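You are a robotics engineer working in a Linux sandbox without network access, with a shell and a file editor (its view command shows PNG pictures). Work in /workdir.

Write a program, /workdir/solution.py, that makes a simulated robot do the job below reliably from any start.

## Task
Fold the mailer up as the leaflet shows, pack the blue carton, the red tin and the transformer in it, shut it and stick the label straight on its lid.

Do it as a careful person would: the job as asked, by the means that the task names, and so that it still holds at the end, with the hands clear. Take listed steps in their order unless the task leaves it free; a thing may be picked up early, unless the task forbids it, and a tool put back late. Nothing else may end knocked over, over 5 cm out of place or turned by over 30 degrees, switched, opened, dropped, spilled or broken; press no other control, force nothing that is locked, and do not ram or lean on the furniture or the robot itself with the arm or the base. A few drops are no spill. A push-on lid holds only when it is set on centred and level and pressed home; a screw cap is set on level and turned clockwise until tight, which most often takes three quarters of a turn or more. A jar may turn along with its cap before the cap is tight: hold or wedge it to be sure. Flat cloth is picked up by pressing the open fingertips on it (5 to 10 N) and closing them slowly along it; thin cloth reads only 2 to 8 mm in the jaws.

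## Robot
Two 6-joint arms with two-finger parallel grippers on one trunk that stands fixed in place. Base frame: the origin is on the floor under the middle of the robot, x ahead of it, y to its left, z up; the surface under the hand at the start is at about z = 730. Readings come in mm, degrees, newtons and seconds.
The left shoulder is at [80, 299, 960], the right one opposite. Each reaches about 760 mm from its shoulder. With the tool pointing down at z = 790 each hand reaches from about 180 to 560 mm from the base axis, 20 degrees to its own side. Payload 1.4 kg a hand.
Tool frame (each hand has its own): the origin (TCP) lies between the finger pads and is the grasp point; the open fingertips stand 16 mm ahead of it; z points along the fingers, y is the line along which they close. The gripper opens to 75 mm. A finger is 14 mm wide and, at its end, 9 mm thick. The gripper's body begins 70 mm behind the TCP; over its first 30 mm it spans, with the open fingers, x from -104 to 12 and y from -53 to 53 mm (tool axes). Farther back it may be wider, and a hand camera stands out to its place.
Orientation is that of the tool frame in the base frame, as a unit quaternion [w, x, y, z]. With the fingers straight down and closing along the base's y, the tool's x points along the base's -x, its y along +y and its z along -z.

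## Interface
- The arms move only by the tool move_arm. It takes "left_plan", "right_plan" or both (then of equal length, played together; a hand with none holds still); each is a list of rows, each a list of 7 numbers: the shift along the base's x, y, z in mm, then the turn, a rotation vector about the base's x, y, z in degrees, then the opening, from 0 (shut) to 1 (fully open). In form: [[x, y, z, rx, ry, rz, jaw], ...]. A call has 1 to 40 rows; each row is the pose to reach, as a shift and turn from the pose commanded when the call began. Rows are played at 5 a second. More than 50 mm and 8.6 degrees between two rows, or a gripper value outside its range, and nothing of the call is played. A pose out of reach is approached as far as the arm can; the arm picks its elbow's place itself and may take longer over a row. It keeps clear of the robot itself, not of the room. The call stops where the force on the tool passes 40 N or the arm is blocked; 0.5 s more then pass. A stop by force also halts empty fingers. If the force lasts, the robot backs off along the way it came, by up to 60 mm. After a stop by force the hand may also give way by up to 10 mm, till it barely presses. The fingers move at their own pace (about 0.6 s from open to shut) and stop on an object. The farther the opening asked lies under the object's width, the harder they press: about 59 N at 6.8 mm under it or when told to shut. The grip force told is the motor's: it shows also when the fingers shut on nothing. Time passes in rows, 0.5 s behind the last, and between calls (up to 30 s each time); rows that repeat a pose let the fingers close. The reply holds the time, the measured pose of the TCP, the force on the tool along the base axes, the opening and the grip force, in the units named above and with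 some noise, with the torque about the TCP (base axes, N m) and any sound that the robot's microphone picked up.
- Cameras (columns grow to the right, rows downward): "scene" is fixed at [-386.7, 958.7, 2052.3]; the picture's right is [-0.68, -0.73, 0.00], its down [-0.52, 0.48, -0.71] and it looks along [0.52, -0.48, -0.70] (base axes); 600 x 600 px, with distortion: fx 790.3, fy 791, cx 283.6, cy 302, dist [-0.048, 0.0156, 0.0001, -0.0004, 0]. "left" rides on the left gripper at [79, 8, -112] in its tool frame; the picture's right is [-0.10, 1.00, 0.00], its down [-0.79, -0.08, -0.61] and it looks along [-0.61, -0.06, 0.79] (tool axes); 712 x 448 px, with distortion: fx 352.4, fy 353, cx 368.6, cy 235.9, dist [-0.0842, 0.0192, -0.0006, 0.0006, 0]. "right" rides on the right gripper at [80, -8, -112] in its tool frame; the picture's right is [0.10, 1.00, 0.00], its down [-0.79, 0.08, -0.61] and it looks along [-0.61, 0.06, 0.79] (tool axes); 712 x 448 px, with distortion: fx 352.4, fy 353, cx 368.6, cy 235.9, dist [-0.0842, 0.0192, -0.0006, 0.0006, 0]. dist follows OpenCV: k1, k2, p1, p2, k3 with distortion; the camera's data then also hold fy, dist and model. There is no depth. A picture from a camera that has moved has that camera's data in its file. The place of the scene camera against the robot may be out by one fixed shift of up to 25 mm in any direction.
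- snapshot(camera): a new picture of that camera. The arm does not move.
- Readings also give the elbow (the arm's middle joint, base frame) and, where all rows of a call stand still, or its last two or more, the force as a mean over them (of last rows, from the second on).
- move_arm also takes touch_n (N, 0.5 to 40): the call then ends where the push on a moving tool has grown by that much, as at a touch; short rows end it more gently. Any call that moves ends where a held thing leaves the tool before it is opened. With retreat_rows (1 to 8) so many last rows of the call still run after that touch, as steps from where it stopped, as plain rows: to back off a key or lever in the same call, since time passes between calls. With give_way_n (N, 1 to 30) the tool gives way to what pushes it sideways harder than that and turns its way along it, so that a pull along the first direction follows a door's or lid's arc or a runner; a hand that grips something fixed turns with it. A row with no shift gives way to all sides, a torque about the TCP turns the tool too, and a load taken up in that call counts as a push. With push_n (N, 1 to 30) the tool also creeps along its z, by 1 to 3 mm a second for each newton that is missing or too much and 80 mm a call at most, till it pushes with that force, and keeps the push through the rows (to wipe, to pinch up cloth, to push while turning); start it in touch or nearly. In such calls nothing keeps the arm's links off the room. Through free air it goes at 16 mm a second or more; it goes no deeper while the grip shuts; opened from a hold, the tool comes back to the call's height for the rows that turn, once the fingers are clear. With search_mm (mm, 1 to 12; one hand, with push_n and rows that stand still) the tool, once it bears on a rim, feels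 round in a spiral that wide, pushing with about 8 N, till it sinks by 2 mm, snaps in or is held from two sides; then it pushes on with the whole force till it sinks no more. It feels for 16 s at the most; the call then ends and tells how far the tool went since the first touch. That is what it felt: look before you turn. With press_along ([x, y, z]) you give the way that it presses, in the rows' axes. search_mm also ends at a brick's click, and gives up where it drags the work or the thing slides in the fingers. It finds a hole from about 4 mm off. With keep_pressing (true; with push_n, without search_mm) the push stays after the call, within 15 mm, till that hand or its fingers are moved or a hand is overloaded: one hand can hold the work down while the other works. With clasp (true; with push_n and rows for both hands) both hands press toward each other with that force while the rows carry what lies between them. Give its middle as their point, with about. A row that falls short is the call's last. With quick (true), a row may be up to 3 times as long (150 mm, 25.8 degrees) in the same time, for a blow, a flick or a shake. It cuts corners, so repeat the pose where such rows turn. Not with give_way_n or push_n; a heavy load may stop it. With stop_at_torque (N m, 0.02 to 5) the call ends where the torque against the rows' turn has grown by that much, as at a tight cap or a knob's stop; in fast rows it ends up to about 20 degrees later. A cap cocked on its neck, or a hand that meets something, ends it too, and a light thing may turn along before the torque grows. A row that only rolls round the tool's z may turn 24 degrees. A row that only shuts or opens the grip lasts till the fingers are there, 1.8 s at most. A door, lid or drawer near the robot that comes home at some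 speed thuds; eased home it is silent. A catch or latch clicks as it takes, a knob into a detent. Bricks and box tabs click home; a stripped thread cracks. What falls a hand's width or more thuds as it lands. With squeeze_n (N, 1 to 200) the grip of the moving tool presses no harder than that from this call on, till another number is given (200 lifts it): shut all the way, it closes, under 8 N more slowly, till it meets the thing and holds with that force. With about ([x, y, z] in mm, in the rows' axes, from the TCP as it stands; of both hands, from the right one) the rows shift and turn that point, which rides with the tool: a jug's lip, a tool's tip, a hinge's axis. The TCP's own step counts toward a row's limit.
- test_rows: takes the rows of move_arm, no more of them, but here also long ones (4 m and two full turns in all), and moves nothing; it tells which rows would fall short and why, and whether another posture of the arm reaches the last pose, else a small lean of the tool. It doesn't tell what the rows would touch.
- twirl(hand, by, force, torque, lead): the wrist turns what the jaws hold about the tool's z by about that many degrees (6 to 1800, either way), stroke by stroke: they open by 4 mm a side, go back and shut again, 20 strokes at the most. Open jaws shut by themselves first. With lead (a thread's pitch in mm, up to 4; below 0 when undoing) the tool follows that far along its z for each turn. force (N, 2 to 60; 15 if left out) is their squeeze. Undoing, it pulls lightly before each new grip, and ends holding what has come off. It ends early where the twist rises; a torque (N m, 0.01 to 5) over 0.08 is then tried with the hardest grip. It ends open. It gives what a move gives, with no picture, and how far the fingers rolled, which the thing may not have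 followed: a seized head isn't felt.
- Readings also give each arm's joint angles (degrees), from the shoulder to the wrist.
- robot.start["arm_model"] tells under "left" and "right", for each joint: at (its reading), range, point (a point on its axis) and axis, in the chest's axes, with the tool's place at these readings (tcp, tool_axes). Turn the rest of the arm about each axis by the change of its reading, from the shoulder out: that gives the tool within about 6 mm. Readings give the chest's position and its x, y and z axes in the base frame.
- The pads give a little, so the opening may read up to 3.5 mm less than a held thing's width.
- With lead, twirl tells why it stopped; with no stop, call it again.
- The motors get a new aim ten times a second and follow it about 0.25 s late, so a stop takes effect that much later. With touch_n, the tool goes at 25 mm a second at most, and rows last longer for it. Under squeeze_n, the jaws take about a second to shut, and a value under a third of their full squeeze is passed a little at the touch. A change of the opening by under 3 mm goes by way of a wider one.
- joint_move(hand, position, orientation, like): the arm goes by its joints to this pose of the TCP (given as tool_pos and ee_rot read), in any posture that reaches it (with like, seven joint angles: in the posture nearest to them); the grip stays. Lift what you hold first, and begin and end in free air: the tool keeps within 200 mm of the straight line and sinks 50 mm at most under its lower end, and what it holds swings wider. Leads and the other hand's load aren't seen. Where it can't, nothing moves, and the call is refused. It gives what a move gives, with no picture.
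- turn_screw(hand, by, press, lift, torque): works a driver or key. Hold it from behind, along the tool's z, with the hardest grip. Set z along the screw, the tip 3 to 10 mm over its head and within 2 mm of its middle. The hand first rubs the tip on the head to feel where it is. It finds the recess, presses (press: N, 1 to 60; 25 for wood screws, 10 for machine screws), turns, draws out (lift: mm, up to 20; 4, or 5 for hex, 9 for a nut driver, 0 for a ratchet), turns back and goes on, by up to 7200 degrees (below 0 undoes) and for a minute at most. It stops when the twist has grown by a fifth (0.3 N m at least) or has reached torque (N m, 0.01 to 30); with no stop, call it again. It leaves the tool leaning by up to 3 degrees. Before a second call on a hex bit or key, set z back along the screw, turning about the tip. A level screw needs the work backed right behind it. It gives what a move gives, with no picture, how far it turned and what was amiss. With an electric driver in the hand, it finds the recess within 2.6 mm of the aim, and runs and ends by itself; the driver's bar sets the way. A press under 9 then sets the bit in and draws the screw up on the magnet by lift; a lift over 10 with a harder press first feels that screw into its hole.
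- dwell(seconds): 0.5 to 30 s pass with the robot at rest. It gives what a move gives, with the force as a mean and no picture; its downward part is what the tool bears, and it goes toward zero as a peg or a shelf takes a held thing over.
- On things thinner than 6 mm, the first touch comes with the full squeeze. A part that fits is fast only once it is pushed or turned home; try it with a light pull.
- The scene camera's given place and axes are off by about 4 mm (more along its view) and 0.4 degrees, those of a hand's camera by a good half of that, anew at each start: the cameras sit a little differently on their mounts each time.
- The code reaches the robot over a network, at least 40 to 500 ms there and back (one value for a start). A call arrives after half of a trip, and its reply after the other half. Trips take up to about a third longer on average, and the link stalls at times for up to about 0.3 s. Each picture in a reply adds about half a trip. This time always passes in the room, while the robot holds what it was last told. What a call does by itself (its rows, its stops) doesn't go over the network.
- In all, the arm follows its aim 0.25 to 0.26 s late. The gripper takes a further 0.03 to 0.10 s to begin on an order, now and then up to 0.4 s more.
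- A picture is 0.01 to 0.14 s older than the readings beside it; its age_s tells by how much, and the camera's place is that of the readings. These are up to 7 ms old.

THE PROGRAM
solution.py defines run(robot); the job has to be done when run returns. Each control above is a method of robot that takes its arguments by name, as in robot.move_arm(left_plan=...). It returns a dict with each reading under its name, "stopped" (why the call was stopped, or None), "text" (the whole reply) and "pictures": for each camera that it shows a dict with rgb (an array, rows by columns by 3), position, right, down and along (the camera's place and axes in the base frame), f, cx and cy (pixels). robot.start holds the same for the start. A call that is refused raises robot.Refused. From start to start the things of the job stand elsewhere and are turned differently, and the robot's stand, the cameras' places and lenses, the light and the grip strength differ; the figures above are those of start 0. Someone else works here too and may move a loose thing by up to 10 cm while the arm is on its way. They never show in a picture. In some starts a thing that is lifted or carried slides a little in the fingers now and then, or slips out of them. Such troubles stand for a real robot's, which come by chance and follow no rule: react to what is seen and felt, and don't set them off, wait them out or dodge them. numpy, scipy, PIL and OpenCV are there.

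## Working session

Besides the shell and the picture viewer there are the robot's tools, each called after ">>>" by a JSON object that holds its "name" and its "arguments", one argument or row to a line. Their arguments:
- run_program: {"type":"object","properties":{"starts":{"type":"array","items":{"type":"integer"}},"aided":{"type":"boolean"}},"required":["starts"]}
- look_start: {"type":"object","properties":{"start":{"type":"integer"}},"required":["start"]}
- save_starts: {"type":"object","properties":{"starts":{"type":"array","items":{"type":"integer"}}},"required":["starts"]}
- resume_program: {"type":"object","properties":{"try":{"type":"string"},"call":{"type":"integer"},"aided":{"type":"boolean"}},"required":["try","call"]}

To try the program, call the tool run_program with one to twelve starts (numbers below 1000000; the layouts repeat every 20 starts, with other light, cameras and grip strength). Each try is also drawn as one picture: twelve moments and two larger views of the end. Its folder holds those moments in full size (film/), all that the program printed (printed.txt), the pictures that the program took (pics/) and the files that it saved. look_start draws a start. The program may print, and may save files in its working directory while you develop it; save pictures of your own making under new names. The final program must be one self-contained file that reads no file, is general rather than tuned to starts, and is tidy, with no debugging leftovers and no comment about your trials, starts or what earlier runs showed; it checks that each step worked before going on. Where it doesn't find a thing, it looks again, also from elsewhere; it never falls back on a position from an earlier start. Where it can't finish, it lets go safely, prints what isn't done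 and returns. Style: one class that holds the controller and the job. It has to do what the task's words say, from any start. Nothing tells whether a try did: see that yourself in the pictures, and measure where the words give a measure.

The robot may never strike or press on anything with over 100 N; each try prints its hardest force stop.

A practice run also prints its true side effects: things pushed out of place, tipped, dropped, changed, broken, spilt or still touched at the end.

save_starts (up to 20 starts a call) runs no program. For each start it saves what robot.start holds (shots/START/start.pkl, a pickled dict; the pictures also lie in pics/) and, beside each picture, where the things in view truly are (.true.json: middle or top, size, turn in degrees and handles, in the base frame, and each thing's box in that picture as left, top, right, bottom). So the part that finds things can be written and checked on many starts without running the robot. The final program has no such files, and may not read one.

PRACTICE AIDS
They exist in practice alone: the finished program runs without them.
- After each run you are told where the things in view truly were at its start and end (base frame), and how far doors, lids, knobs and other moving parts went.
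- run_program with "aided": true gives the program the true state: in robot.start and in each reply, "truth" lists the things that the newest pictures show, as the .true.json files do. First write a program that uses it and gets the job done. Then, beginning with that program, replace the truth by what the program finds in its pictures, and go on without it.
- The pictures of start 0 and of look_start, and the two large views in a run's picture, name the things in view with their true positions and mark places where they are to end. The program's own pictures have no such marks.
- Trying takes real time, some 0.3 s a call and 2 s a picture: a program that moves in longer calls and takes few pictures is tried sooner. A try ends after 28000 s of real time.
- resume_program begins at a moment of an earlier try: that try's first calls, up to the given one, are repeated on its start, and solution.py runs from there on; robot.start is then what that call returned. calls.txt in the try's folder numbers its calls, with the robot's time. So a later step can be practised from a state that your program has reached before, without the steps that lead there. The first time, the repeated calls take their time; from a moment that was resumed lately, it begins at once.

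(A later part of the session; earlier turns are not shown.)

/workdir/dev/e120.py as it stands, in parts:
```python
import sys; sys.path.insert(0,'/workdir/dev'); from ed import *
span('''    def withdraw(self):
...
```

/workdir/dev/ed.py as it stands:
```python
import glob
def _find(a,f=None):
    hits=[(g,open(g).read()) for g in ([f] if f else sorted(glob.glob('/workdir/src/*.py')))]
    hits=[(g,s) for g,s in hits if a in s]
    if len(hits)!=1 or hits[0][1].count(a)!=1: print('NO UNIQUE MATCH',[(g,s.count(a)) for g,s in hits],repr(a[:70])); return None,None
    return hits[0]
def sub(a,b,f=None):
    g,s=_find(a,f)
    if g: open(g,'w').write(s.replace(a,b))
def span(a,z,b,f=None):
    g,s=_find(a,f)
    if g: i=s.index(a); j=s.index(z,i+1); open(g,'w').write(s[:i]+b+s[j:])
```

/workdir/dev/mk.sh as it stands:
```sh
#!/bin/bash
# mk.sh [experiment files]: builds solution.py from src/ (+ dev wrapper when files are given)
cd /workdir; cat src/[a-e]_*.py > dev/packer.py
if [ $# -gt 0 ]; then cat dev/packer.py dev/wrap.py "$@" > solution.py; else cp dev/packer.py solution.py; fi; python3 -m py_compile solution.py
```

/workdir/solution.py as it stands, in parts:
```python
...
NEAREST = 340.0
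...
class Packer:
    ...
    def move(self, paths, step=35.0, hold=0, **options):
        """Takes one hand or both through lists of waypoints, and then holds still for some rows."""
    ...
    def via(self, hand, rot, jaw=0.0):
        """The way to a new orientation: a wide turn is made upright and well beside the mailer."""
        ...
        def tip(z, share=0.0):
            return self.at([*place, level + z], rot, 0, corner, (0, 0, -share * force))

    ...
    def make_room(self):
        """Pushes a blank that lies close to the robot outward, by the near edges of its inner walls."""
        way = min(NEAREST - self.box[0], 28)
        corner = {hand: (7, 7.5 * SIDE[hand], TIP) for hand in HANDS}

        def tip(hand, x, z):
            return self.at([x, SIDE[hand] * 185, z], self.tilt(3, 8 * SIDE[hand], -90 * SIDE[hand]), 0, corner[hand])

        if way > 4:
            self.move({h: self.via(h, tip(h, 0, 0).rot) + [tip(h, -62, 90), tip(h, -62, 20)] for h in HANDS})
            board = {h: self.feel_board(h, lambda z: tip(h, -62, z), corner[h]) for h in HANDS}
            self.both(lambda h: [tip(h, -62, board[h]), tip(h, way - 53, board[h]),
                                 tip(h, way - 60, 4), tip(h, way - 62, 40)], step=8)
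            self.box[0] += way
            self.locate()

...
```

```bash
cd /workdir && python - <<'E'
import sys
sys.path.insert(0,'/workdir/dev')
from ed import *
sub("way = min(NEAREST - self.box[0], 28)", "way = np.clip(NEAREST - self.box[0], 20, 28)")
sub("        if way > 4:\n            self.move({h: self.via(h, tip(h, 0, 0).rot)", "        if self.box[0] < NEAREST:\n            self.move({h: self.via(h, tip(h, 0, 0).rot)")
E
sh dev/mk.sh && diff dev/solution_117.py solution.py; cp solution.py dev/solution_119.py
```

```text
1031c1031
<         way = min(NEAREST - self.box[0], 28)
---
>         way = np.clip(NEAREST - self.box[0], 20, 28)
1037c1037
<         if way > 4:
---
>         if self.box[0] < NEAREST:
```

>>> {"name": "run_program", "arguments": {
  "starts": [102,117,86,90,92,93,98,116,119,128]
}}

```text
start 102: the program ran to its end; ended at 936 s after 473 calls; force stops 0; side effects: none; picture: runs/119_start102/film.png
truly, at the start (base frame, mm): mailer middle [324.0, 65.0, 742.0], turned -90.0 degrees; blue carton middle [536.0, 388.0, 752.0], turned 103.0 degrees; mailer inside top [328.0, 65.0, 744.0], turned -90.0 degrees; red tin middle [633.0, 372.0, 746.0], turned 26.0 degrees; label middle [492.0, -210.0, 816.0], turned -90.0 degrees; cable reeler supply drum middle [70.0, 680.0, 1030.0], turned to -0.0 degrees (shut 0.0, open 360.0); mailer right front ear middle [237.0, -51.0, 742.0], turned to -0.0 degrees (shut 90.0, open 0.0); mailer right outer wall middle [324.0, -58.0, 742.0], turned to 0.0 degrees (shut 90.0, open 0.0); mailer right wall top middle [324.0, -90.0, 742.0], turned to -0.0 degrees (shut 90.0, open 0.0); mailer front wall middle [236.0, 65.0, 742.0], turned to 0.0 degrees (shut 90.0, open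 0.0); mailer right inner wall middle [324.0, -122.0, 742.0], turned to -0.0 degrees (shut 90.0, open 0.0); mailer right back ear middle [411.0, -51.0, 742.0], turned to 0.0 degrees (shut 90.0, open 0.0); packing board middle [394.0, 65.0, 735.0], turned -90.0 degrees; mailer back wall middle [412.0, 65.0, 742.0], turned to -0.0 degrees (shut 90.0, open 0.0); mailer left front ear middle [237.0, 181.0, 742.0], turned to -0.0 degrees (shut 90.0, open 0.0); mailer left outer wall middle [324.0, 187.0, 742.0], turned to 0.0 degrees (shut 90.0, open 0.0)
truly, at the end (base frame, mm): mailer middle [358.0, 58.0, 742.0], turned -84.0 degrees; label middle [356.0, 42.0, 800.0], turned -84.0 degrees; mailer left wall top middle [348.0, 147.0, 800.0], turned to 92.4 degrees (shut 90.0, open 0.0); mailer left outer wall middle [347.0, 151.0, 772.0], turned to 89.5 degrees (shut 90.0, open 0.0); mailer left lid wing middle [348.0, 140.0, 777.0], turned to 88.9 degrees (shut 90.0, open 0.0); mailer left inner wall middle [348.0, 144.0, 772.0], turned to 86.9 degrees (shut 90.0, open 0.0); mailer right wall top middle [368.0, -32.0, 801.0], turned to 89.7 degrees (shut 90.0, open 0.0); mailer right front ear middle [333.0, -36.0, 772.0], turned to 89.5 degrees (shut 90.0, open 0.0); label feeder middle [530.0, -210.0, 778.0], turned -90.0 degrees; mailer right outer wall middle [368.0, -35.0, 772.0], turned to 89.5 degrees (shut 90.0, open 0.0); mailer right inner wall middle [367.0, -28.0, 772.0], turned to 89.6 degrees (shut 90.0, open 0.0); mailer right lid wing middle [367.0, -24.0, 777.0], turned to 89.9 degrees (shut 90.0, open 0.0); cable reeler supply drum middle [70.0, 680.0, 1030.0], turned to -0.0 degrees (shut 0.0, open 360.0); mailer lid middle [358.0, 58.0, 798.0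], turned to 91.0 degrees (shut 90.0, open 0.0); mailer front wall middle [297.0, 51.0, 771.0], turned to 86.0 degrees (shut 90.0, open 0.0); mailer tuck flap middle [302.0, 51.0, 770.0], turned to 88.5 degrees (shut 90.0, open 0.0)
truly, parts that move: cable reeler supply drum turns from 0 (shut) to 360 (open) degrees: -0 at the start, -0 to -0 on the way, -0 at the end; mailer right front ear turns from 90 (shut) to 0 (open) degrees: -0 at the start, -13.2 to 161.4 on the way, 89.5 at the end; mailer right outer wall turns from 90 (shut) to 0 (open) degrees: 0 at the start, 0 to 90.5 on the way, 89.5 at the end; mailer right wall top turns from 90 (shut) to 0 (open) degrees: -0 at the start, -0 to 97.3 on the way, 89.7 at the end; mailer front wall turns from 90 (shut) to 0 (open) degrees: 0 at the start, 0 to 142.6 on the way, 86 at the end; mailer right inner wall turns from 90 (shut) to 0 (open) degrees: -0 at the start, -0 to 105.1 on the way, 89.6 at the end; mailer right back ear turns from 90 (shut) to 0 (open) degrees: 0 at the start, -0.5 to 163.2 on the way, 89.5 at the end; mailer back wall turns from 90 (shut) to 0 (open) degrees: -0 at the start, -0 to 134.2 on the way, 91.3 at the end
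The mailer is folded, packed, shut and labelled.

start 117: the program ran to its end; ended at 950 s after 470 calls; force stops 0; side effects: none; picture: runs/119_start117/film.png
truly, at the start (base frame, mm): mailer middle [324.0, 165.0, 742.0], turned -90.0 degrees; blue carton middle [514.0, 473.0, 752.0], turned 150.0 degrees; mailer inside top [328.0, 165.0, 744.0], turned -90.0 degrees; red tin middle [600.0, 426.0, 751.0], turned 117.0 degrees; transformer middle [370.0, 425.0, 752.0], turned 119.0 degrees; label middle [492.0, -110.0, 816.0], turned -90.0 degrees; mailer right wall top middle [324.0, 10.0, 742.0], turned to -0.0 degrees (shut 90.0, open 0.0); mailer right inner wall middle [324.0, -22.0, 742.0], turned to -0.0 degrees (shut 90.0, open 0.0); mailer right front ear middle [237.0, 49.0, 742.0], turned to -0.0 degrees (shut 90.0, open 0.0); mailer right outer wall middle [324.0, 42.0, 742.0], turned to 0.0 degrees (shut 90.0, open 0.0); mailer left inner wall middle [324.0, 352.0, 742.0], turned to -0.0 degrees (shut 90.0, open 0.0); mailer left wall top middle [324.0, 320.0, 742.0], turned to -0.0 degrees (shut 90.0, open 0.0); mailer right back ear middle [411.0, 49.0, 742.0], turned to 0.0 degrees (shut 90.0, open 0.0); mailer left outer wall middle [324.0, 287.0, 742.0], turned to 0.0 degrees (shut 90.0, open 0.0); mailer front wall middle [236.0, 165.0, 742.0], turned to 0.0 degrees (shut 90.0, open 0.0); mailer left back ear middle [411.0, 281.0, 742.0], turned to 0.0 degrees (shut 90.0, open 0.0)
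truly, at the end (base frame, mm): mailer middle [369.0, 161.0, 742.0], turned -85.0 degrees; label middle [369.0, 138.0, 800.0], turned -84.0 degrees; mailer left wall top middle [361.0, 251.0, 800.0], turned to 93.9 degrees (shut 90.0, open 0.0); mailer left outer wall middle [361.0, 254.0, 772.0], turned to 89.5 degrees (shut 90.0, open 0.0); mailer left lid wing middle [361.0, 243.0, 777.0], turned to 89.1 degrees (shut 90.0, open 0.0); mailer left inner wall middle [361.0, 247.0, 772.0], turned to 85.4 degrees (shut 90.0, open 0.0); mailer lid middle [369.0, 161.0, 798.0], turned to 91.0 degrees (shut 90.0, open 0.0); mailer front wall middle [308.0, 155.0, 771.0], turned to 86.0 degrees (shut 90.0, open 0.0); mailer tuck flap middle [313.0, 156.0, 770.0], turned to 88.5 degrees (shut 90.0, open 0.0); mailer back wall middle [427.0, 166.0, 772.0], turned to 91.3 degrees (shut 90.0, open 0.0); packing board middle [394.0, 165.0, 735.0], turned -90.0 degrees; mailer right wall top middle [377.0, 71.0, 801.0], turned to 89.9 degrees (shut 90.0, open 0.0); mailer right lid wing middle [376.0, 80.0, 777.0], turned to 91.7 degrees (shut 90.0, open 0.0); mailer right front ear middle [342.0, 68.0, 772.0], turned to 89.5 degrees (shut 90.0, open 0.0); mailer right inner wall middle [377.0, 75.0, 772.0], turned to 89.4 degrees (shut 90.0, open 0.0); mailer right outer wall middle [377.0, 68.0, 772.0], turned to 89.5 degrees (shut 90.0, open 0.0)
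truly, parts that move: mailer right wall top turns from 90 (shut) to 0 (open) degrees: -0 at the start, -0 to 98.3 on the way, 89.9 at the end; mailer right inner wall turns from 90 (shut) to 0 (open) degrees: -0 at the start, -0 to 103.6 on the way, 89.4 at the end; mailer right front ear turns from 90 (shut) to 0 (open) degrees: -0 at the start, -13.7 to 161.8 on the way, 89.5 at the end; mailer right outer wall turns from 90 (shut) to 0 (open) degrees: 0 at the start, 0 to 90.5 on the way, 89.5 at the end; mailer left inner wall turns from 90 (shut) to 0 (open) degrees: -0 at the start, -0 to 100.4 on the way, 85.4 at the end; mailer left wall top turns from 90 (shut) to 0 (open) degrees: -0 at the start, -0 to 97.9 on the way, 93.9 at the end; mailer right back ear turns from 90 (shut) to 0 (open) degrees: 0 at the start, -0.3 to 161.9 on the way, 89.5 at the end; mailer left outer wall turns from 90 (shut) to 0 (open) degrees: 0 at the start, -1 to 90.5 on the way, 89.5 at the end
The mailer is folded, packed, shut and labelled.

start 86: the program ran to its end; ended at 1007 s after 494 calls; force stops 0; side effects: none; picture: runs/119_start86/film.png
truly, at the start (base frame, mm): mailer middle [316.0, 60.0, 742.0], turned -90.0 degrees; blue carton middle [512.0, 385.0, 752.0], turned -6.0 degrees; mailer inside top [320.0, 60.0, 744.0], turned -90.0 degrees; red tin middle [590.0, 329.0, 751.0], turned -90.0 degrees; transformer middle [587.0, 255.0, 752.0], turned -58.0 degrees; label middle [486.0, -214.0, 816.0], turned -90.0 degrees; cable reeler supply drum middle [70.0, 680.0, 1030.0], turned to -0.1 degrees (shut 0.0, open 360.0); mailer right front ear middle [230.0, -56.0, 742.0], turned to -0.0 degrees (shut 90.0, open 0.0); mailer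 right outer wall middle [317.0, -62.0, 742.0], turned to 0.0 degrees (shut 90.0, open 0.0); mailer front wall middle [228.0, 60.0, 742.0], turned to 0.0 degrees (shut 90.0, open 0.0); mailer right wall top middle [317.0, -94.0, 742.0], turned to -0.0 degrees (shut 90.0, open 0.0); mailer right inner wall middle [317.0, -126.0, 742.0], turned to -0.0 degrees (shut 90.0, open 0.0); mailer right back ear middle [403.0, -55.0, 742.0], turned to 0.0 degrees (shut 90.0, open 0.0); packing board middle [386.0, 61.0, 735.0], turned -90.0 degrees; mailer back wall middle [404.0, 61.0, 742.0], turned to -0.0 degrees (shut 90.0, open 0.0); mailer left front ear middle [229.0, 176.0, 742.0], turned to -0.0 degrees (shut 90.0, open 0.0)
truly, at the end (base frame, mm): mailer middle [349.0, 55.0, 742.0], turned -84.0 degrees; label middle [350.0, 37.0, 800.0], turned -85.0 degrees; mailer left wall top middle [340.0, 144.0, 800.0], turned to 92.3 degrees (shut 90.0, open 0.0); mailer left outer wall middle [339.0, 148.0, 772.0], turned to 89.5 degrees (shut 90.0, open 0.0); mailer left lid wing middle [340.0, 137.0, 777.0], turned to 88.9 degrees (shut 90.0, open 0.0); mailer left inner wall middle [340.0, 141.0, 772.0], turned to 87.0 degrees (shut 90.0, open 0.0); mailer right wall top middle [359.0, -35.0, 800.0], turned to 91.1 degrees (shut 90.0, open 0.0); mailer right front ear middle [325.0, -39.0, 772.0], turned to 89.5 degrees (shut 90.0, open 0.0); label feeder middle [524.0, -213.0, 778.0], turned -90.0 degrees; mailer right outer wall middle [360.0, -38.0, 772.0], turned to 89.5 degrees (shut 90.0, open 0.0); mailer right inner wall middle [359.0, -31.0, 772.0], turned to 88.2 degrees (shut 90.0, open 0.0); mailer right lid wing middle [358.0, -26.0, 777.0], turned to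 91.1 degrees (shut 90.0, open 0.0); mailer lid middle [350.0, 55.0, 798.0], turned to 91.0 degrees (shut 90.0, open 0.0); mailer front wall middle [289.0, 48.0, 771.0], turned to 86.3 degrees (shut 90.0, open 0.0); mailer tuck flap middle [293.0, 49.0, 770.0], turned to 88.5 degrees (shut 90.0, open 0.0); mailer back wall middle [407.0, 61.0, 772.0], turned to 91.3 degrees (shut 90.0, open 0.0)
truly, parts that move: cable reeler supply drum turns from 0 (shut) to 360 (open) degrees: -0.1 at the start, -0.1 to -0.1 on the way, -0.1 at the end; mailer right front ear turns from 90 (shut) to 0 (open) degrees: -0 at the start, -16.4 to 164.1 on the way, 89.5 at the end; mailer right outer wall turns from 90 (shut) to 0 (open) degrees: 0 at the start, 0 to 90.5 on the way, 89.5 at the end; mailer front wall turns from 90 (shut) to 0 (open) degrees: 0 at the start, 0 to 143.8 on the way, 86.3 at the end; mailer right wall top turns from 90 (shut) to 0 (open) degrees: -0 at the start, -0 to 99.1 on the way, 91.1 at the end; mailer right inner wall turns from 90 (shut) to 0 (open) degrees: -0 at the start, -0 to 110.6 on the way, 88.2 at the end; mailer right back ear turns from 90 (shut) to 0 (open) degrees: 0 at the start, -0.4 to 159.6 on the way, 89.5 at the end; mailer back wall turns from 90 (shut) to 0 (open) degrees: -0 at the start, -0 to 134.3 on the way, 91.3 at the end
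The mailer is folded, packed, shut and labelled.

start 90: the program ran to its end; ended at 1064 s after 518 calls; force stops 0; side effects: none; picture: runs/119_start90/film.png
truly, at the start (base frame, mm): mailer middle [329.0, 58.0, 742.0], turned -90.0 degrees; blue carton middle [560.0, 401.0, 752.0], turned 21.0 degrees; mailer inside top [333.0, 58.0, 744.0], turned -90.0 degrees; red tin middle [416.0, 337.0, 751.0], turned -86.0 degrees; transformer middle [592.0, 174.0, 752.0], turned 8.0 degrees; label middle [496.0, -217.0, 816.0], turned -90.0 degrees; mailer left inner wall middle [329.0, 245.0, 742.0], turned to -0.0 degrees (shut 90.0, open 0.0); mailer left wall top middle [329.0, 213.0, 742.0], turned to -0.0 degrees (shut 90.0, open 0.0); mailer left outer wall middle [329.0, 181.0, 742.0], turned to 0.0 degrees (shut 90.0, open 0.0); mailer left back ear middle [416.0, 174.0, 742.0], turned to 0.0 degrees (shut 90.0, open 0.0); mailer right front ear middle [241.0, -58.0, 742.0], turned to -0.0 degrees (shut 90.0, open 0.0); mailer right outer wall middle [328.0, -64.0, 742.0], turned to 0.0 degrees (shut 90.0, open 0.0); mailer front wall middle [241.0, 58.0, 742.0], turned to 0.0 degrees (shut 90.0, open 0.0); mailer right wall top middle [328.0, -97.0, 742.0], turned to -0.0 degrees (shut 90.0, open 0.0); mailer left front ear middle [242.0, 174.0, 742.0], turned to -0.0 degrees (shut 90.0, open 0.0); mailer right inner wall middle [328.0, -129.0, 742.0], turned to -0.0 degrees (shut 90.0, open 0.0)
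truly, at the end (base frame, mm): mailer middle [364.0, 49.0, 742.0], turned -88.0 degrees; label middle [361.0, 36.0, 800.0], turned -88.0 degrees; mailer left wall top middle [360.0, 140.0, 800.0], turned to 92.0 degrees (shut 90.0, open 0.0); mailer left outer wall middle [360.0, 143.0, 772.0], turned to 89.5 degrees (shut 90.0, open 0.0); mailer left lid wing middle [360.0, 132.0, 777.0], turned to 88.9 degrees (shut 90.0, open 0.0); mailer left inner wall middle [360.0, 136.0, 772.0], turned to 87.3 degrees (shut 90.0, open 0.0); mailer right wall top middle [367.0, -41.0, 801.0], turned to 88.9 degrees (shut 90.0, open 0.0); mailer right front ear middle [333.0, -42.0, 772.0], turned to 89.5 degrees (shut 90.0, open 0.0); label feeder middle [534.0, -218.0, 778.0], turned -90.0 degrees; mailer right outer wall middle [368.0, -44.0, 772.0], turned to 89.5 degrees (shut 90.0, open 0.0); mailer right inner wall middle [367.0, -37.0, 772.0], turned to 90.4 degrees (shut 90.0, open 0.0); mailer right lid wing middle [367.0, -33.0, 777.0], turned to 89.7 degrees (shut 90.0, open 0.0); cable reeler supply drum middle [70.0, 680.0, 1030.0], turned to 0.0 degrees (shut 0.0, open 360.0); mailer lid middle [364.0, 49.0, 798.0], turned to 91.0 degrees (shut 90.0, open 0.0); mailer front wall middle [303.0, 47.0, 771.0], turned to 86.2 degrees (shut 90.0, open 0.0); mailer tuck flap middle [307.0, 47.0, 770.0], turned to 88.5 degrees (shut 90.0, open 0.0)
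truly, parts that move: mailer left inner wall turns from 90 (shut) to 0 (open) degrees: -0 at the start, -0 to 105.9 on the way, 87.3 at the end; mailer left wall top turns from 90 (shut) to 0 (open) degrees: -0 at the start, -0 to 98.3 on the way, 92 at the end; mailer left outer wall turns from 90 (shut) to 0 (open) degrees: 0 at the start, -0.9 to 90.5 on the way, 89.5 at the end; mailer left back ear turns from 90 (shut) to 0 (open) degrees: 0 at the start, -1.9 to 160.4 on the way, 89.5 at the end; mailer right front ear turns from 90 (shut) to 0 (open) degrees: -0 at the start, -14.2 to 162.2 on the way, 89.5 at the end; mailer right outer wall turns from 90 (shut) to 0 (open) degrees: 0 at the start, 0 to 90.5 on the way, 89.5 at the end; mailer front wall turns from 90 (shut) to 0 (open) degrees: 0 at the start, 0 to 143.1 on the way, 86.2 at the end; mailer right wall top turns from 90 (shut) to 0 (open) degrees: -0 at the start, -0.1 to 98.9 on the way, 88.9 at the end
The mailer is folded, packed, shut and labelled.

start 92: the program ran to its end; ended at 967 s after 488 calls; force stops 0; side effects: none; picture: runs/119_start92/film.png
truly, at the start (base frame, mm): mailer middle [324.0, 165.0, 742.0], turned -90.0 degrees; blue carton middle [549.0, 501.0, 752.0], turned 135.0 degrees; mailer inside top [328.0, 165.0, 744.0], turned -90.0 degrees; red tin middle [360.0, 450.0, 751.0], turned -166.0 degrees; transformer middle [539.0, 382.0, 752.0], turned 8.0 degrees; label middle [492.0, -110.0, 816.0], turned -90.0 degrees; mailer right front ear middle [237.0, 49.0, 742.0], turned to -0.0 degrees (shut 90.0, open 0.0); mailer right outer wall middle [324.0, 42.0, 742.0], turned to 0.0 degrees (shut 90.0, open 0.0); mailer right wall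 top middle [324.0, 10.0, 742.0], turned to -0.0 degrees (shut 90.0, open 0.0); mailer right inner wall middle [324.0, -22.0, 742.0], turned to -0.0 degrees (shut 90.0, open 0.0); mailer left inner wall middle [324.0, 352.0, 742.0], turned to -0.0 degrees (shut 90.0, open 0.0); mailer left wall top middle [324.0, 320.0, 742.0], turned to -0.0 degrees (shut 90.0, open 0.0); mailer left outer wall middle [324.0, 287.0, 742.0], turned to 0.0 degrees (shut 90.0, open 0.0); mailer front wall middle [236.0, 165.0, 742.0], turned to 0.0 degrees (shut 90.0, open 0.0); mailer right back ear middle [411.0, 49.0, 742.0], turned to 0.0 degrees (shut 90.0, open 0.0); mailer left front ear middle [237.0, 281.0, 742.0], turned to -0.0 degrees (shut 90.0, open 0.0)
truly, at the end (base frame, mm): mailer middle [374.0, 165.0, 742.0], turned -88.0 degrees; label middle [375.0, 147.0, 800.0], turned -88.0 degrees; mailer left wall top middle [371.0, 255.0, 800.0], turned to 93.6 degrees (shut 90.0, open 0.0); mailer left outer wall middle [371.0, 258.0, 772.0], turned to 89.5 degrees (shut 90.0, open 0.0); mailer left lid wing middle [371.0, 247.0, 777.0], turned to 88.9 degrees (shut 90.0, open 0.0); mailer left inner wall middle [371.0, 251.0, 772.0], turned to 85.6 degrees (shut 90.0, open 0.0); mailer lid middle [375.0, 165.0, 798.0], turned to 91.0 degrees (shut 90.0, open 0.0); mailer front wall middle [313.0, 162.0, 771.0], turned to 86.0 degrees (shut 90.0, open 0.0); mailer tuck flap middle [318.0, 163.0, 770.0], turned to 88.5 degrees (shut 90.0, open 0.0); mailer back wall middle [433.0, 167.0, 772.0], turned to 91.3 degrees (shut 90.0, open 0.0); packing board middle [394.0, 165.0, 735.0], turned -90.0 degrees; mailer right wall top middle [377.0, 74.0, 801.0], turned to 89.1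 degrees (shut 90.0, open 0.0); mailer right lid wing middle [377.0, 83.0, 777.0], turned to 90.1 degrees (shut 90.0, open 0.0); mailer right front ear middle [343.0, 73.0, 772.0], turned to 89.5 degrees (shut 90.0, open 0.0); mailer right inner wall middle [377.0, 78.0, 772.0], turned to 90.2 degrees (shut 90.0, open 0.0); mailer right outer wall middle [378.0, 71.0, 772.0], turned to 89.5 degrees (shut 90.0, open 0.0)
truly, parts that move: mailer right front ear turns from 90 (shut) to 0 (open) degrees: -0 at the start, -10.8 to 160.9 on the way, 89.5 at the end; mailer right outer wall turns from 90 (shut) to 0 (open) degrees: 0 at the start, 0 to 90.5 on the way, 89.5 at the end; mailer right wall top turns from 90 (shut) to 0 (open) degrees: -0 at the start, -0 to 97.7 on the way, 89.1 at the end; mailer right inner wall turns from 90 (shut) to 0 (open) degrees: -0 at the start, -0 to 108.2 on the way, 90.2 at the end; mailer left inner wall turns from 90 (shut) to 0 (open) degrees: -0 at the start, -0 to 101.5 on the way, 85.6 at the end; mailer left wall top turns from 90 (shut) to 0 (open) degrees: -0 at the start, -0.1 to 97.9 on the way, 93.6 at the end; mailer left outer wall turns from 90 (shut) to 0 (open) degrees: 0 at the start, -0.9 to 90.5 on the way, 89.5 at the end; mailer front wall turns from 90 (shut) to 0 (open) degrees: 0 at the start, 0 to 141.5 on the way, 86 at the end
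The mailer is folded, packed, shut and labelled.

start 93: the program ran to its end; ended at 971 s after 488 calls; force stops 0; side effects: none; picture: runs/119_start93/film.png
truly, at the start (base frame, mm): mailer middle [374.0, 115.0, 742.0], turned -90.0 degrees; blue carton middle [670.0, 416.0, 749.0], turned -171.0 degrees; mailer inside top [378.0, 115.0, 744.0], turned -90.0 degrees; red tin middle [514.0, 347.0, 751.0], turned 151.0 degrees; transformer middle [449.0, 460.0, 752.0], turned 171.0 degrees; label middle [542.0, -160.0, 816.0], turned -90.0 degrees; mailer right front ear middle [287.0, -1.0, 742.0], turned to -0.0 degrees (shut 90.0, open 0.0); mailer left inner wall middle [374.0, 302.0, 742.0], turned to -0.0 degrees (shut 90.0, open 0.0); mailer left wall top middle [374.0, 270.0, 742.0], turned to -0.0 degrees (shut 90.0, open 0.0); mailer left outer wall middle [374.0, 237.0, 742.0], turned to 0.0 degrees (shut 90.0, open 0.0); mailer right wall top middle [374.0, -40.0, 742.0], turned to -0.0 degrees (shut 90.0, open 0.0); mailer right outer wall middle [374.0, -8.0, 742.0], turned to 0.0 degrees (shut 90.0, open 0.0); mailer left front ear middle [287.0, 231.0, 742.0], turned to -0.0 degrees (shut 90.0, open 0.0); mailer right inner wall middle [374.0, -72.0, 742.0], turned to -0.0 degrees (shut 90.0, open 0.0); mailer front wall middle [286.0, 115.0, 742.0], turned to 0.0 degrees (shut 90.0, open 0.0); mailer left back ear middle [461.0, 231.0, 742.0], turned to 0.0 degrees (shut 90.0, open 0.0)
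truly, at the end (base frame, mm): mailer middle [381.0, 108.0, 742.0], turned -81.0 degrees; label middle [382.0, 85.0, 800.0], turned -80.0 degrees; mailer left wall top middle [367.0, 197.0, 800.0], turned to 92.3 degrees (shut 90.0, open 0.0); mailer left outer wall middle [366.0, 200.0, 772.0], turned to 89.5 degrees (shut 90.0, open 0.0); mailer left lid wing middle [368.0, 188.0, 777.0], turned to 90.7 degrees (shut 90.0, open 0.0); mailer left inner wall middle [367.0, 193.0, 772.0], turned to 87.0 degrees (shut 90.0, open 0.0); mailer lid middle [382.0, 108.0, 798.0], turned to 91.0 degrees (shut 90.0, open 0.0); mailer front wall middle [321.0, 98.0, 771.0], turned to 86.2 degrees (shut 90.0, open 0.0); mailer tuck flap middle [326.0, 99.0, 770.0], turned to 88.5 degrees (shut 90.0, open 0.0); mailer back wall middle [439.0, 117.0, 772.0], turned to 91.3 degrees (shut 90.0, open 0.0); mailer right wall top middle [396.0, 19.0, 801.0], turned to 88.9 degrees (shut 90.0, open 0.0); mailer right front ear middle [362.0, 13.0, 772.0], turned to 89.5 degrees (shut 90.0, open 0.0); packing board middle [444.0, 115.0, 735.0], turned -90.0 degrees; label feeder middle [580.0, -160.0, 778.0], turned -90.0 degrees; cable reeler supply drum middle [120.0, 730.0, 1030.0], turned to 0.0 degrees (shut 0.0, open 360.0); mailer right outer wall middle [397.0, 16.0, 772.0], turned to 89.5 degrees (shut 90.0, open 0.0)
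truly, parts that move: mailer right front ear turns from 90 (shut) to 0 (open) degrees: -0 at the start, -11.1 to 162.4 on the way, 89.5 at the end; mailer left inner wall turns from 90 (shut) to 0 (open) degrees: -0 at the start, -0 to 110.9 on the way, 87 at the end; mailer left wall top turns from 90 (shut) to 0 (open) degrees: -0 at the start, -0 to 98 on the way, 92.3 at the end; mailer left outer wall turns from 90 (shut) to 0 (open) degrees: 0 at the start, -1.7 to 90.5 on the way, 89.5 at the end; mailer right wall top turns from 90 (shut) to 0 (open) degrees: -0 at the start, -0 to 98.2 on the way, 88.9 at the end; mailer right outer wall turns from 90 (shut) to 0 (open) degrees: 0 at the start, 0 to 90.5 on the way, 89.5 at the end; mailer left front ear turns from 90 (shut) to 0 (open) degrees: -0 at the start, -11.1 to 164.6 on the way, 89.5 at the end; mailer right inner wall turns from 90 (shut) to 0 (open) degrees: -0 at the start, -0 to 112 on the way, 90.4 at the end
The mailer is folded, packed, shut and labelled.

start 98: the program ran to its end; ended at 1050 s after 501 calls; force stops 0; side effects: none; picture: runs/119_start98/film.png
truly, at the start (base frame, mm): mailer middle [425.0, 63.0, 742.0], turned -89.0 degrees; blue carton middle [640.0, 410.0, 752.0], turned 12.0 degrees; mailer inside top [429.0, 63.0, 744.0], turned -89.0 degrees; red tin middle [619.0, 256.0, 751.0], turned 62.0 degrees; transformer middle [696.0, 200.0, 752.0], turned -66.0 degrees; label middle [600.0, -208.0, 816.0], turned -89.0 degrees; cable reeler supply drum middle [170.0, 680.0, 1030.0], turned to 0.0 degrees (shut 0.0, open 360.0); mailer right front ear middle [341.0, -55.0, 742.0], turned to -0.0 degrees (shut 90.0, open 0.0); mailer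 right wall top middle [429.0, -92.0, 742.0], turned to -0.0 degrees (shut 90.0, open 0.0); mailer right outer wall middle [428.0, -59.0, 742.0], turned to 0.0 degrees (shut 90.0, open 0.0); mailer front wall middle [337.0, 61.0, 742.0], turned to 0.0 degrees (shut 90.0, open 0.0); mailer right inner wall middle [429.0, -124.0, 742.0], turned to -0.0 degrees (shut 90.0, open 0.0); mailer right back ear middle [514.0, -51.0, 742.0], turned to 0.0 degrees (shut 90.0, open 0.0); mailer left front ear middle [335.0, 177.0, 742.0], turned to -0.0 degrees (shut 90.0, open 0.0); packing board middle [495.0, 65.0, 735.0], turned -89.0 degrees; mailer back wall middle [513.0, 65.0, 742.0], turned to -0.0 degrees (shut 90.0, open 0.0)
truly, at the end (base frame, mm): mailer middle [438.0, 50.0, 742.0], turned -83.0 degrees; label middle [438.0, 34.0, 800.0], turned -84.0 degrees; mailer left wall top middle [427.0, 140.0, 800.0], turned to 92.9 degrees (shut 90.0, open 0.0); mailer left outer wall middle [427.0, 143.0, 772.0], turned to 89.5 degrees (shut 90.0, open 0.0); mailer left lid wing middle [428.0, 132.0, 777.0], turned to 88.9 degrees (shut 90.0, open 0.0); mailer left inner wall middle [428.0, 136.0, 772.0], turned to 86.3 degrees (shut 90.0, open 0.0); mailer right front ear middle [414.0, -43.0, 772.0], turned to 89.5 degrees (shut 90.0, open 0.0); mailer right wall top middle [449.0, -39.0, 800.0], turned to 91.1 degrees (shut 90.0, open 0.0); mailer right outer wall middle [449.0, -42.0, 772.0], turned to 89.5 degrees (shut 90.0, open 0.0); mailer right lid wing middle [448.0, -31.0, 777.0], turned to 90.1 degrees (shut 90.0, open 0.0); mailer right inner wall middle [448.0, -35.0, 772.0], turned to 88.2 degrees (shut 90.0, open 0.0); mailer front wall middle [378.0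, 43.0, 771.0], turned to 86.1 degrees (shut 90.0, open 0.0); mailer lid middle [438.0, 51.0, 798.0], turned to 91.0 degrees (shut 90.0, open 0.0); mailer tuck flap middle [382.0, 44.0, 770.0], turned to 88.5 degrees (shut 90.0, open 0.0); label feeder middle [638.0, -207.0, 778.0], turned -89.0 degrees; mailer back wall middle [496.0, 57.0, 772.0], turned to 91.3 degrees (shut 90.0, open 0.0)
truly, parts that move: cable reeler supply drum turns from 0 (shut) to 360 (open) degrees: 0 at the start, 0 to 0 on the way, 0 at the end; mailer right front ear turns from 90 (shut) to 0 (open) degrees: -0 at the start, -12.1 to 163.2 on the way, 89.5 at the end; mailer right wall top turns from 90 (shut) to 0 (open) degrees: -0 at the start, -0 to 98.5 on the way, 91.1 at the end; mailer right outer wall turns from 90 (shut) to 0 (open) degrees: 0 at the start, 0 to 90.9 on the way, 89.5 at the end; mailer front wall turns from 90 (shut) to 0 (open) degrees: 0 at the start, 0 to 142.1 on the way, 86.1 at the end; mailer right inner wall turns from 90 (shut) to 0 (open) degrees: -0 at the start, -0 to 111.9 on the way, 88.2 at the end; mailer right back ear turns from 90 (shut) to 0 (open) degrees: 0 at the start, -0.5 to 159.3 on the way, 89.5 at the end; mailer left front ear turns from 90 (shut) to 0 (open) degrees: -0 at the start, -12.1 to 167.7 on the way, 89.5 at the end
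The mailer is folded, packed, shut and labelled.

start 116: the program ran to its end; ended at 990 s after 482 calls; force stops 0; side effects: none; picture: runs/119_start116/film.png
truly, at the start (base frame, mm): mailer middle [329.0, 50.0, 742.0], turned -90.0 degrees; blue carton middle [479.0, 251.0, 752.0], turned 97.0 degrees; mailer inside top [333.0, 50.0, 744.0], turned -90.0 degrees; red tin middle [593.0, 385.0, 751.0], turned -98.0 degrees; transformer middle [447.0, 359.0, 752.0], turned -27.0 degrees; label middle [495.0, -226.0, 816.0], turned -90.0 degrees; mailer right front ear middle [241.0, -65.0, 742.0], turned to -0.0 degrees (shut 90.0, open 0.0); mailer right outer wall middle [328.0, -72.0, 742.0], turned to 0.0 degrees (shut 90.0, open 0.0); mailer front wall middle [241.0, 51.0, 742.0], turned to 0.0 degrees (shut 90.0, open 0.0); mailer right wall top middle [328.0, -105.0, 742.0], turned to -0.0 degrees (shut 90.0, open 0.0); mailer right inner wall middle [327.0, -136.0, 742.0], turned to -0.0 degrees (shut 90.0, open 0.0); mailer right back ear middle [415.0, -66.0, 742.0], turned to 0.0 degrees (shut 90.0, open 0.0); packing board middle [399.0, 50.0, 735.0], turned -90.0 degrees; mailer back wall middle [417.0, 50.0, 742.0], turned to -0.0 degrees (shut 90.0, open 0.0); mailer left inner wall middle [330.0, 237.0, 742.0], turned to -0.0 degrees (shut 90.0, open 0.0); mailer left wall top middle [330.0, 205.0, 742.0], turned to -0.0 degrees (shut 90.0, open 0.0)
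truly, at the end (base frame, mm): mailer middle [363.0, 42.0, 742.0], turned -86.0 degrees; label middle [364.0, 26.0, 800.0], turned -86.0 degrees; mailer left wall top middle [357.0, 132.0, 800.0], turned to 93.0 degrees (shut 90.0, open 0.0); mailer left front ear middle [322.0, 130.0, 772.0], turned to 89.5 degrees (shut 90.0, open 0.0); mailer left outer wall middle [357.0, 136.0, 772.0], turned to 89.5 degrees (shut 90.0, open 0.0); mailer right wall top middle [369.0, -48.0, 801.0], turned to 89.1 degrees (shut 90.0, open 0.0); mailer left lid wing middle [358.0, 124.0, 777.0], turned to 89.8 degrees (shut 90.0, open 0.0); mailer left inner wall middle [357.0, 129.0, 772.0], turned to 86.3 degrees (shut 90.0, open 0.0); mailer right front ear middle [335.0, -50.0, 772.0], turned to 89.5 degrees (shut 90.0, open 0.0); mailer right outer wall middle [370.0, -51.0, 772.0], turned to 89.5 degrees (shut 90.0, open 0.0); label feeder middle [533.0, -226.0, 778.0], turned -90.0 degrees; mailer right inner wall middle [369.0, -44.0, 772.0], turned to 90.2 degrees (shut 90.0, open 0.0); mailer right lid wing middle [369.0, -39.0, 777.0], turned to 91.2 degrees (shut 90.0, open 0.0); cable reeler supply drum middle [70.0, 680.0, 1030.0], turned to 0.0 degrees (shut 0.0, open 360.0); mailer lid middle [364.0, 42.0, 798.0], turned to 91.0 degrees (shut 90.0, open 0.0); cable reeler crank middle [506.0, 680.0, 1042.0], turned to 0.0 degrees (shut 0.0, open 360.0)
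truly, parts that move: mailer right front ear turns from 90 (shut) to 0 (open) degrees: -0 at the start, -16.7 to 166 on the way, 89.5 at the end; mailer right outer wall turns from 90 (shut) to 0 (open) degrees: 0 at the start, 0 to 90.5 on the way, 89.5 at the end; mailer front wall turns from 90 (shut) to 0 (open) degrees: 0 at the start, 0 to 143.9 on the way, 86.1 at the end; mailer right wall top turns from 90 (shut) to 0 (open) degrees: -0 at the start, -0 to 98.8 on the way, 89.1 at the end; mailer right inner wall turns from 90 (shut) to 0 (open) degrees: -0 at the start, -0 to 100.3 on the way, 90.2 at the end; mailer right back ear turns from 90 (shut) to 0 (open) degrees: 0 at the start, -0.4 to 162.4 on the way, 89.5 at the end; mailer back wall turns from 90 (shut) to 0 (open) degrees: -0 at the start, -0 to 134.4 on the way, 91.3 at the end; mailer left inner wall turns from 90 (shut) to 0 (open) degrees: -0 at the start, -0 to 101.3 on the way, 86.3 at the end
The mailer is folded, packed, shut and labelled.

start 119: the program ran to its end; ended at 1033 s after 449 calls; force stops 0; side effects: none; picture: runs/119_start119/film.png
truly, at the start (base frame, mm): mailer middle [372.0, 172.0, 742.0], turned -90.0 degrees; blue carton middle [612.0, 353.0, 752.0], turned -47.0 degrees; mailer inside top [376.0, 172.0, 744.0], turned -90.0 degrees; red tin middle [491.0, 373.0, 751.0], turned 141.0 degrees; transformer middle [393.0, 452.0, 752.0], turned 134.0 degrees; label middle [539.0, -104.0, 816.0], turned -90.0 degrees; mailer left inner wall middle [372.0, 358.0, 742.0], turned to -0.0 degrees (shut 90.0, open 0.0); mailer left wall top middle [372.0, 326.0, 742.0], turned to -0.0 degrees (shut 90.0, open 0.0); mailer left front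 ear middle [285.0, 288.0, 742.0], turned to -0.0 degrees (shut 90.0, open 0.0); mailer right front ear middle [285.0, 56.0, 742.0], turned to -0.0 degrees (shut 90.0, open 0.0); mailer left outer wall middle [372.0, 294.0, 742.0], turned to 0.0 degrees (shut 90.0, open 0.0); mailer right wall top middle [371.0, 17.0, 742.0], turned to -0.0 degrees (shut 90.0, open 0.0); mailer right outer wall middle [371.0, 49.0, 742.0], turned to 0.0 degrees (shut 90.0, open 0.0); mailer right inner wall middle [371.0, -15.0, 742.0], turned to -0.0 degrees (shut 90.0, open 0.0); mailer front wall middle [284.0, 172.0, 742.0], turned to 0.0 degrees (shut 90.0, open 0.0); mailer left back ear middle [459.0, 287.0, 742.0], turned to 0.0 degrees (shut 90.0, open 0.0)
truly, at the end (base frame, mm): mailer middle [378.0, 167.0, 742.0], turned -87.0 degrees; label middle [376.0, 151.0, 800.0], turned -87.0 degrees; mailer left wall top middle [374.0, 257.0, 800.0], turned to 90.9 degrees (shut 90.0, open 0.0); mailer left front ear middle [338.0, 255.0, 772.0], turned to 89.5 degrees (shut 90.0, open 0.0); mailer left outer wall middle [373.0, 260.0, 772.0], turned to 89.5 degrees (shut 90.0, open 0.0); mailer left lid wing middle [374.0, 249.0, 777.0], turned to 88.9 degrees (shut 90.0, open 0.0); mailer lid middle [378.0, 167.0, 798.0], turned to 91.0 degrees (shut 90.0, open 0.0); mailer front wall middle [316.0, 164.0, 771.0], turned to 84.8 degrees (shut 90.0, open 0.0); mailer tuck flap middle [321.0, 164.0, 770.0], turned to 88.5 degrees (shut 90.0, open 0.0); mailer back wall middle [436.0, 169.0, 772.0], turned to 91.3 degrees (shut 90.0, open 0.0); mailer right wall top middle [382.0, 77.0, 801.0], turned to 86.2 degrees (shut 90.0, open 0.0); packing board middle [442.0, 171.0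, 735.0], turned -90.0 degrees; mailer right lid wing middle [381.0, 86.0, 777.0], turned to 91.8 degrees (shut 90.0, open 0.0); mailer right front ear middle [346.0, 75.0, 772.0], turned to 89.5 degrees (shut 90.0, open 0.0); mailer right inner wall middle [381.0, 81.0, 772.0], turned to 93.1 degrees (shut 90.0, open 0.0); mailer right outer wall middle [382.0, 73.0, 772.0], turned to 89.5 degrees (shut 90.0, open 0.0)
truly, parts that move: mailer left inner wall turns from 90 (shut) to 0 (open) degrees: -0 at the start, -0 to 105.1 on the way, 88.4 at the end; mailer left wall top turns from 90 (shut) to 0 (open) degrees: -0 at the start, -0 to 92.7 on the way, 90.9 at the end; mailer left front ear turns from 90 (shut) to 0 (open) degrees: -0 at the start, -10.6 to 163.9 on the way, 89.5 at the end; mailer right front ear turns from 90 (shut) to 0 (open) degrees: -0 at the start, -10.6 to 162.6 on the way, 89.5 at the end; mailer left outer wall turns from 90 (shut) to 0 (open) degrees: 0 at the start, -0.6 to 90.5 on the way, 89.5 at the end; mailer right wall top turns from 90 (shut) to 0 (open) degrees: -0 at the start, -0 to 95.8 on the way, 86.2 at the end; mailer right outer wall turns from 90 (shut) to 0 (open) degrees: 0 at the start, 0 to 90.5 on the way, 89.5 at the end; mailer right inner wall turns from 90 (shut) to 0 (open) degrees: -0 at the start, -0 to 107.6 on the way, 93.1 at the end
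The mailer is folded, packed, shut and labelled.

start 128: the program ran to its end; ended at 1039 s after 466 calls; force stops 0; side effects: none; picture: runs/119_start128/film.png
truly, at the start (base frame, mm): mailer middle [324.0, 65.0, 742.0], turned -90.0 degrees; blue carton middle [412.0, 354.0, 752.0], turned 91.0 degrees; mailer inside top [328.0, 65.0, 744.0], turned -90.0 degrees; red tin middle [593.0, 236.0, 751.0], turned 111.0 degrees; transformer middle [483.0, 258.0, 752.0], turned -102.0 degrees; label middle [492.0, -210.0, 816.0], turned -90.0 degrees; mailer left inner wall middle [324.0, 252.0, 742.0], turned to -0.0 degrees (shut 90.0, open 0.0); mailer right front ear middle [237.0, -51.0, 742.0], turned to -0.0 degrees (shut 90.0, open 0.0); mailer left wall top middle [324.0, 220.0, 742.0], turned to -0.0 degrees (shut 90.0, open 0.0); mailer right outer wall middle [324.0, -58.0, 742.0], turned to 0.0 degrees (shut 90.0, open 0.0); mailer right wall top middle [324.0, -90.0, 742.0], turned to -0.0 degrees (shut 90.0, open 0.0); mailer left outer wall middle [324.0, 187.0, 742.0], turned to 0.0 degrees (shut 90.0, open 0.0); mailer right inner wall middle [324.0, -122.0, 742.0], turned to -0.0 degrees (shut 90.0, open 0.0); mailer left front ear middle [237.0, 181.0, 742.0], turned to -0.0 degrees (shut 90.0, open 0.0); mailer left back ear middle [411.0, 181.0, 742.0], turned to 0.0 degrees (shut 90.0, open 0.0); mailer front wall middle [236.0, 65.0, 742.0], turned to 0.0 degrees (shut 90.0, open 0.0)
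truly, at the end (base frame, mm): mailer middle [365.0, 59.0, 742.0], turned -88.0 degrees; label middle [364.0, 45.0, 800.0], turned -89.0 degrees; mailer left wall top middle [361.0, 150.0, 801.0], turned to 90.0 degrees (shut 90.0, open 0.0); mailer left front ear middle [326.0, 148.0, 772.0], turned to 89.5 degrees (shut 90.0, open 0.0); mailer left outer wall middle [361.0, 153.0, 772.0], turned to 89.5 degrees (shut 90.0, open 0.0); mailer left lid wing middle [361.0, 142.0, 777.0], turned to 88.9 degrees (shut 90.0, open 0.0); mailer left inner wall middle [361.0, 146.0, 772.0], turned to 89.3 degrees (shut 90.0, open 0.0); mailer right wall top middle [368.0, -31.0, 801.0], turned to 88.6 degrees (shut 90.0, open 0.0); label feeder middle [530.0, -210.0, 778.0], turned -90.0 degrees; mailer right front ear middle [333.0, -32.0, 772.0], turned to 89.5 degrees (shut 90.0, open 0.0); mailer right outer wall middle [368.0, -34.0, 772.0], turned to 89.5 degrees (shut 90.0, open 0.0); mailer right inner wall middle [368.0, -27.0, 772.0], turned to 90.7 degrees (shut 90.0, open 0.0); mailer right lid wing middle [368.0, -22.0, 777.0], turned to 91.4 degrees (shut 90.0, open 0.0); mailer lid middle [365.0, 59.0, 798.0], turned to 91.0 degrees (shut 90.0, open 0.0); mailer front wall middle [303.0, 57.0, 771.0], turned to 85.4 degrees (shut 90.0, open 0.0); cable reeler supply drum middle [70.0, 680.0, 1030.0], turned to 0.0 degrees (shut 0.0, open 360.0)
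truly, parts that move: mailer left inner wall turns from 90 (shut) to 0 (open) degrees: -0 at the start, -0 to 101.9 on the way, 89.3 at the end; mailer right front ear turns from 90 (shut) to 0 (open) degrees: -0 at the start, -10.7 to 163.3 on the way, 89.5 at the end; mailer left wall top turns from 90 (shut) to 0 (open) degrees: -0 at the start, -0 to 95.1 on the way, 90 at the end; mailer right outer wall turns from 90 (shut) to 0 (open) degrees: 0 at the start, 0 to 90.5 on the way, 89.5 at the end; mailer right wall top turns from 90 (shut) to 0 (open) degrees: -0 at the start, -0 to 92.2 on the way, 88.6 at the end; mailer left outer wall turns from 90 (shut) to 0 (open) degrees: 0 at the start, -1.1 to 90.5 on the way, 89.5 at the end; mailer right inner wall turns from 90 (shut) to 0 (open) degrees: -0 at the start, -0 to 102 on the way, 90.7 at the end; mailer left front ear turns from 90 (shut) to 0 (open) degrees: -0 at the start, -10.7 to 161.9 on the way, 89.5 at the end
The mailer is folded, packed, shut and labelled.
```

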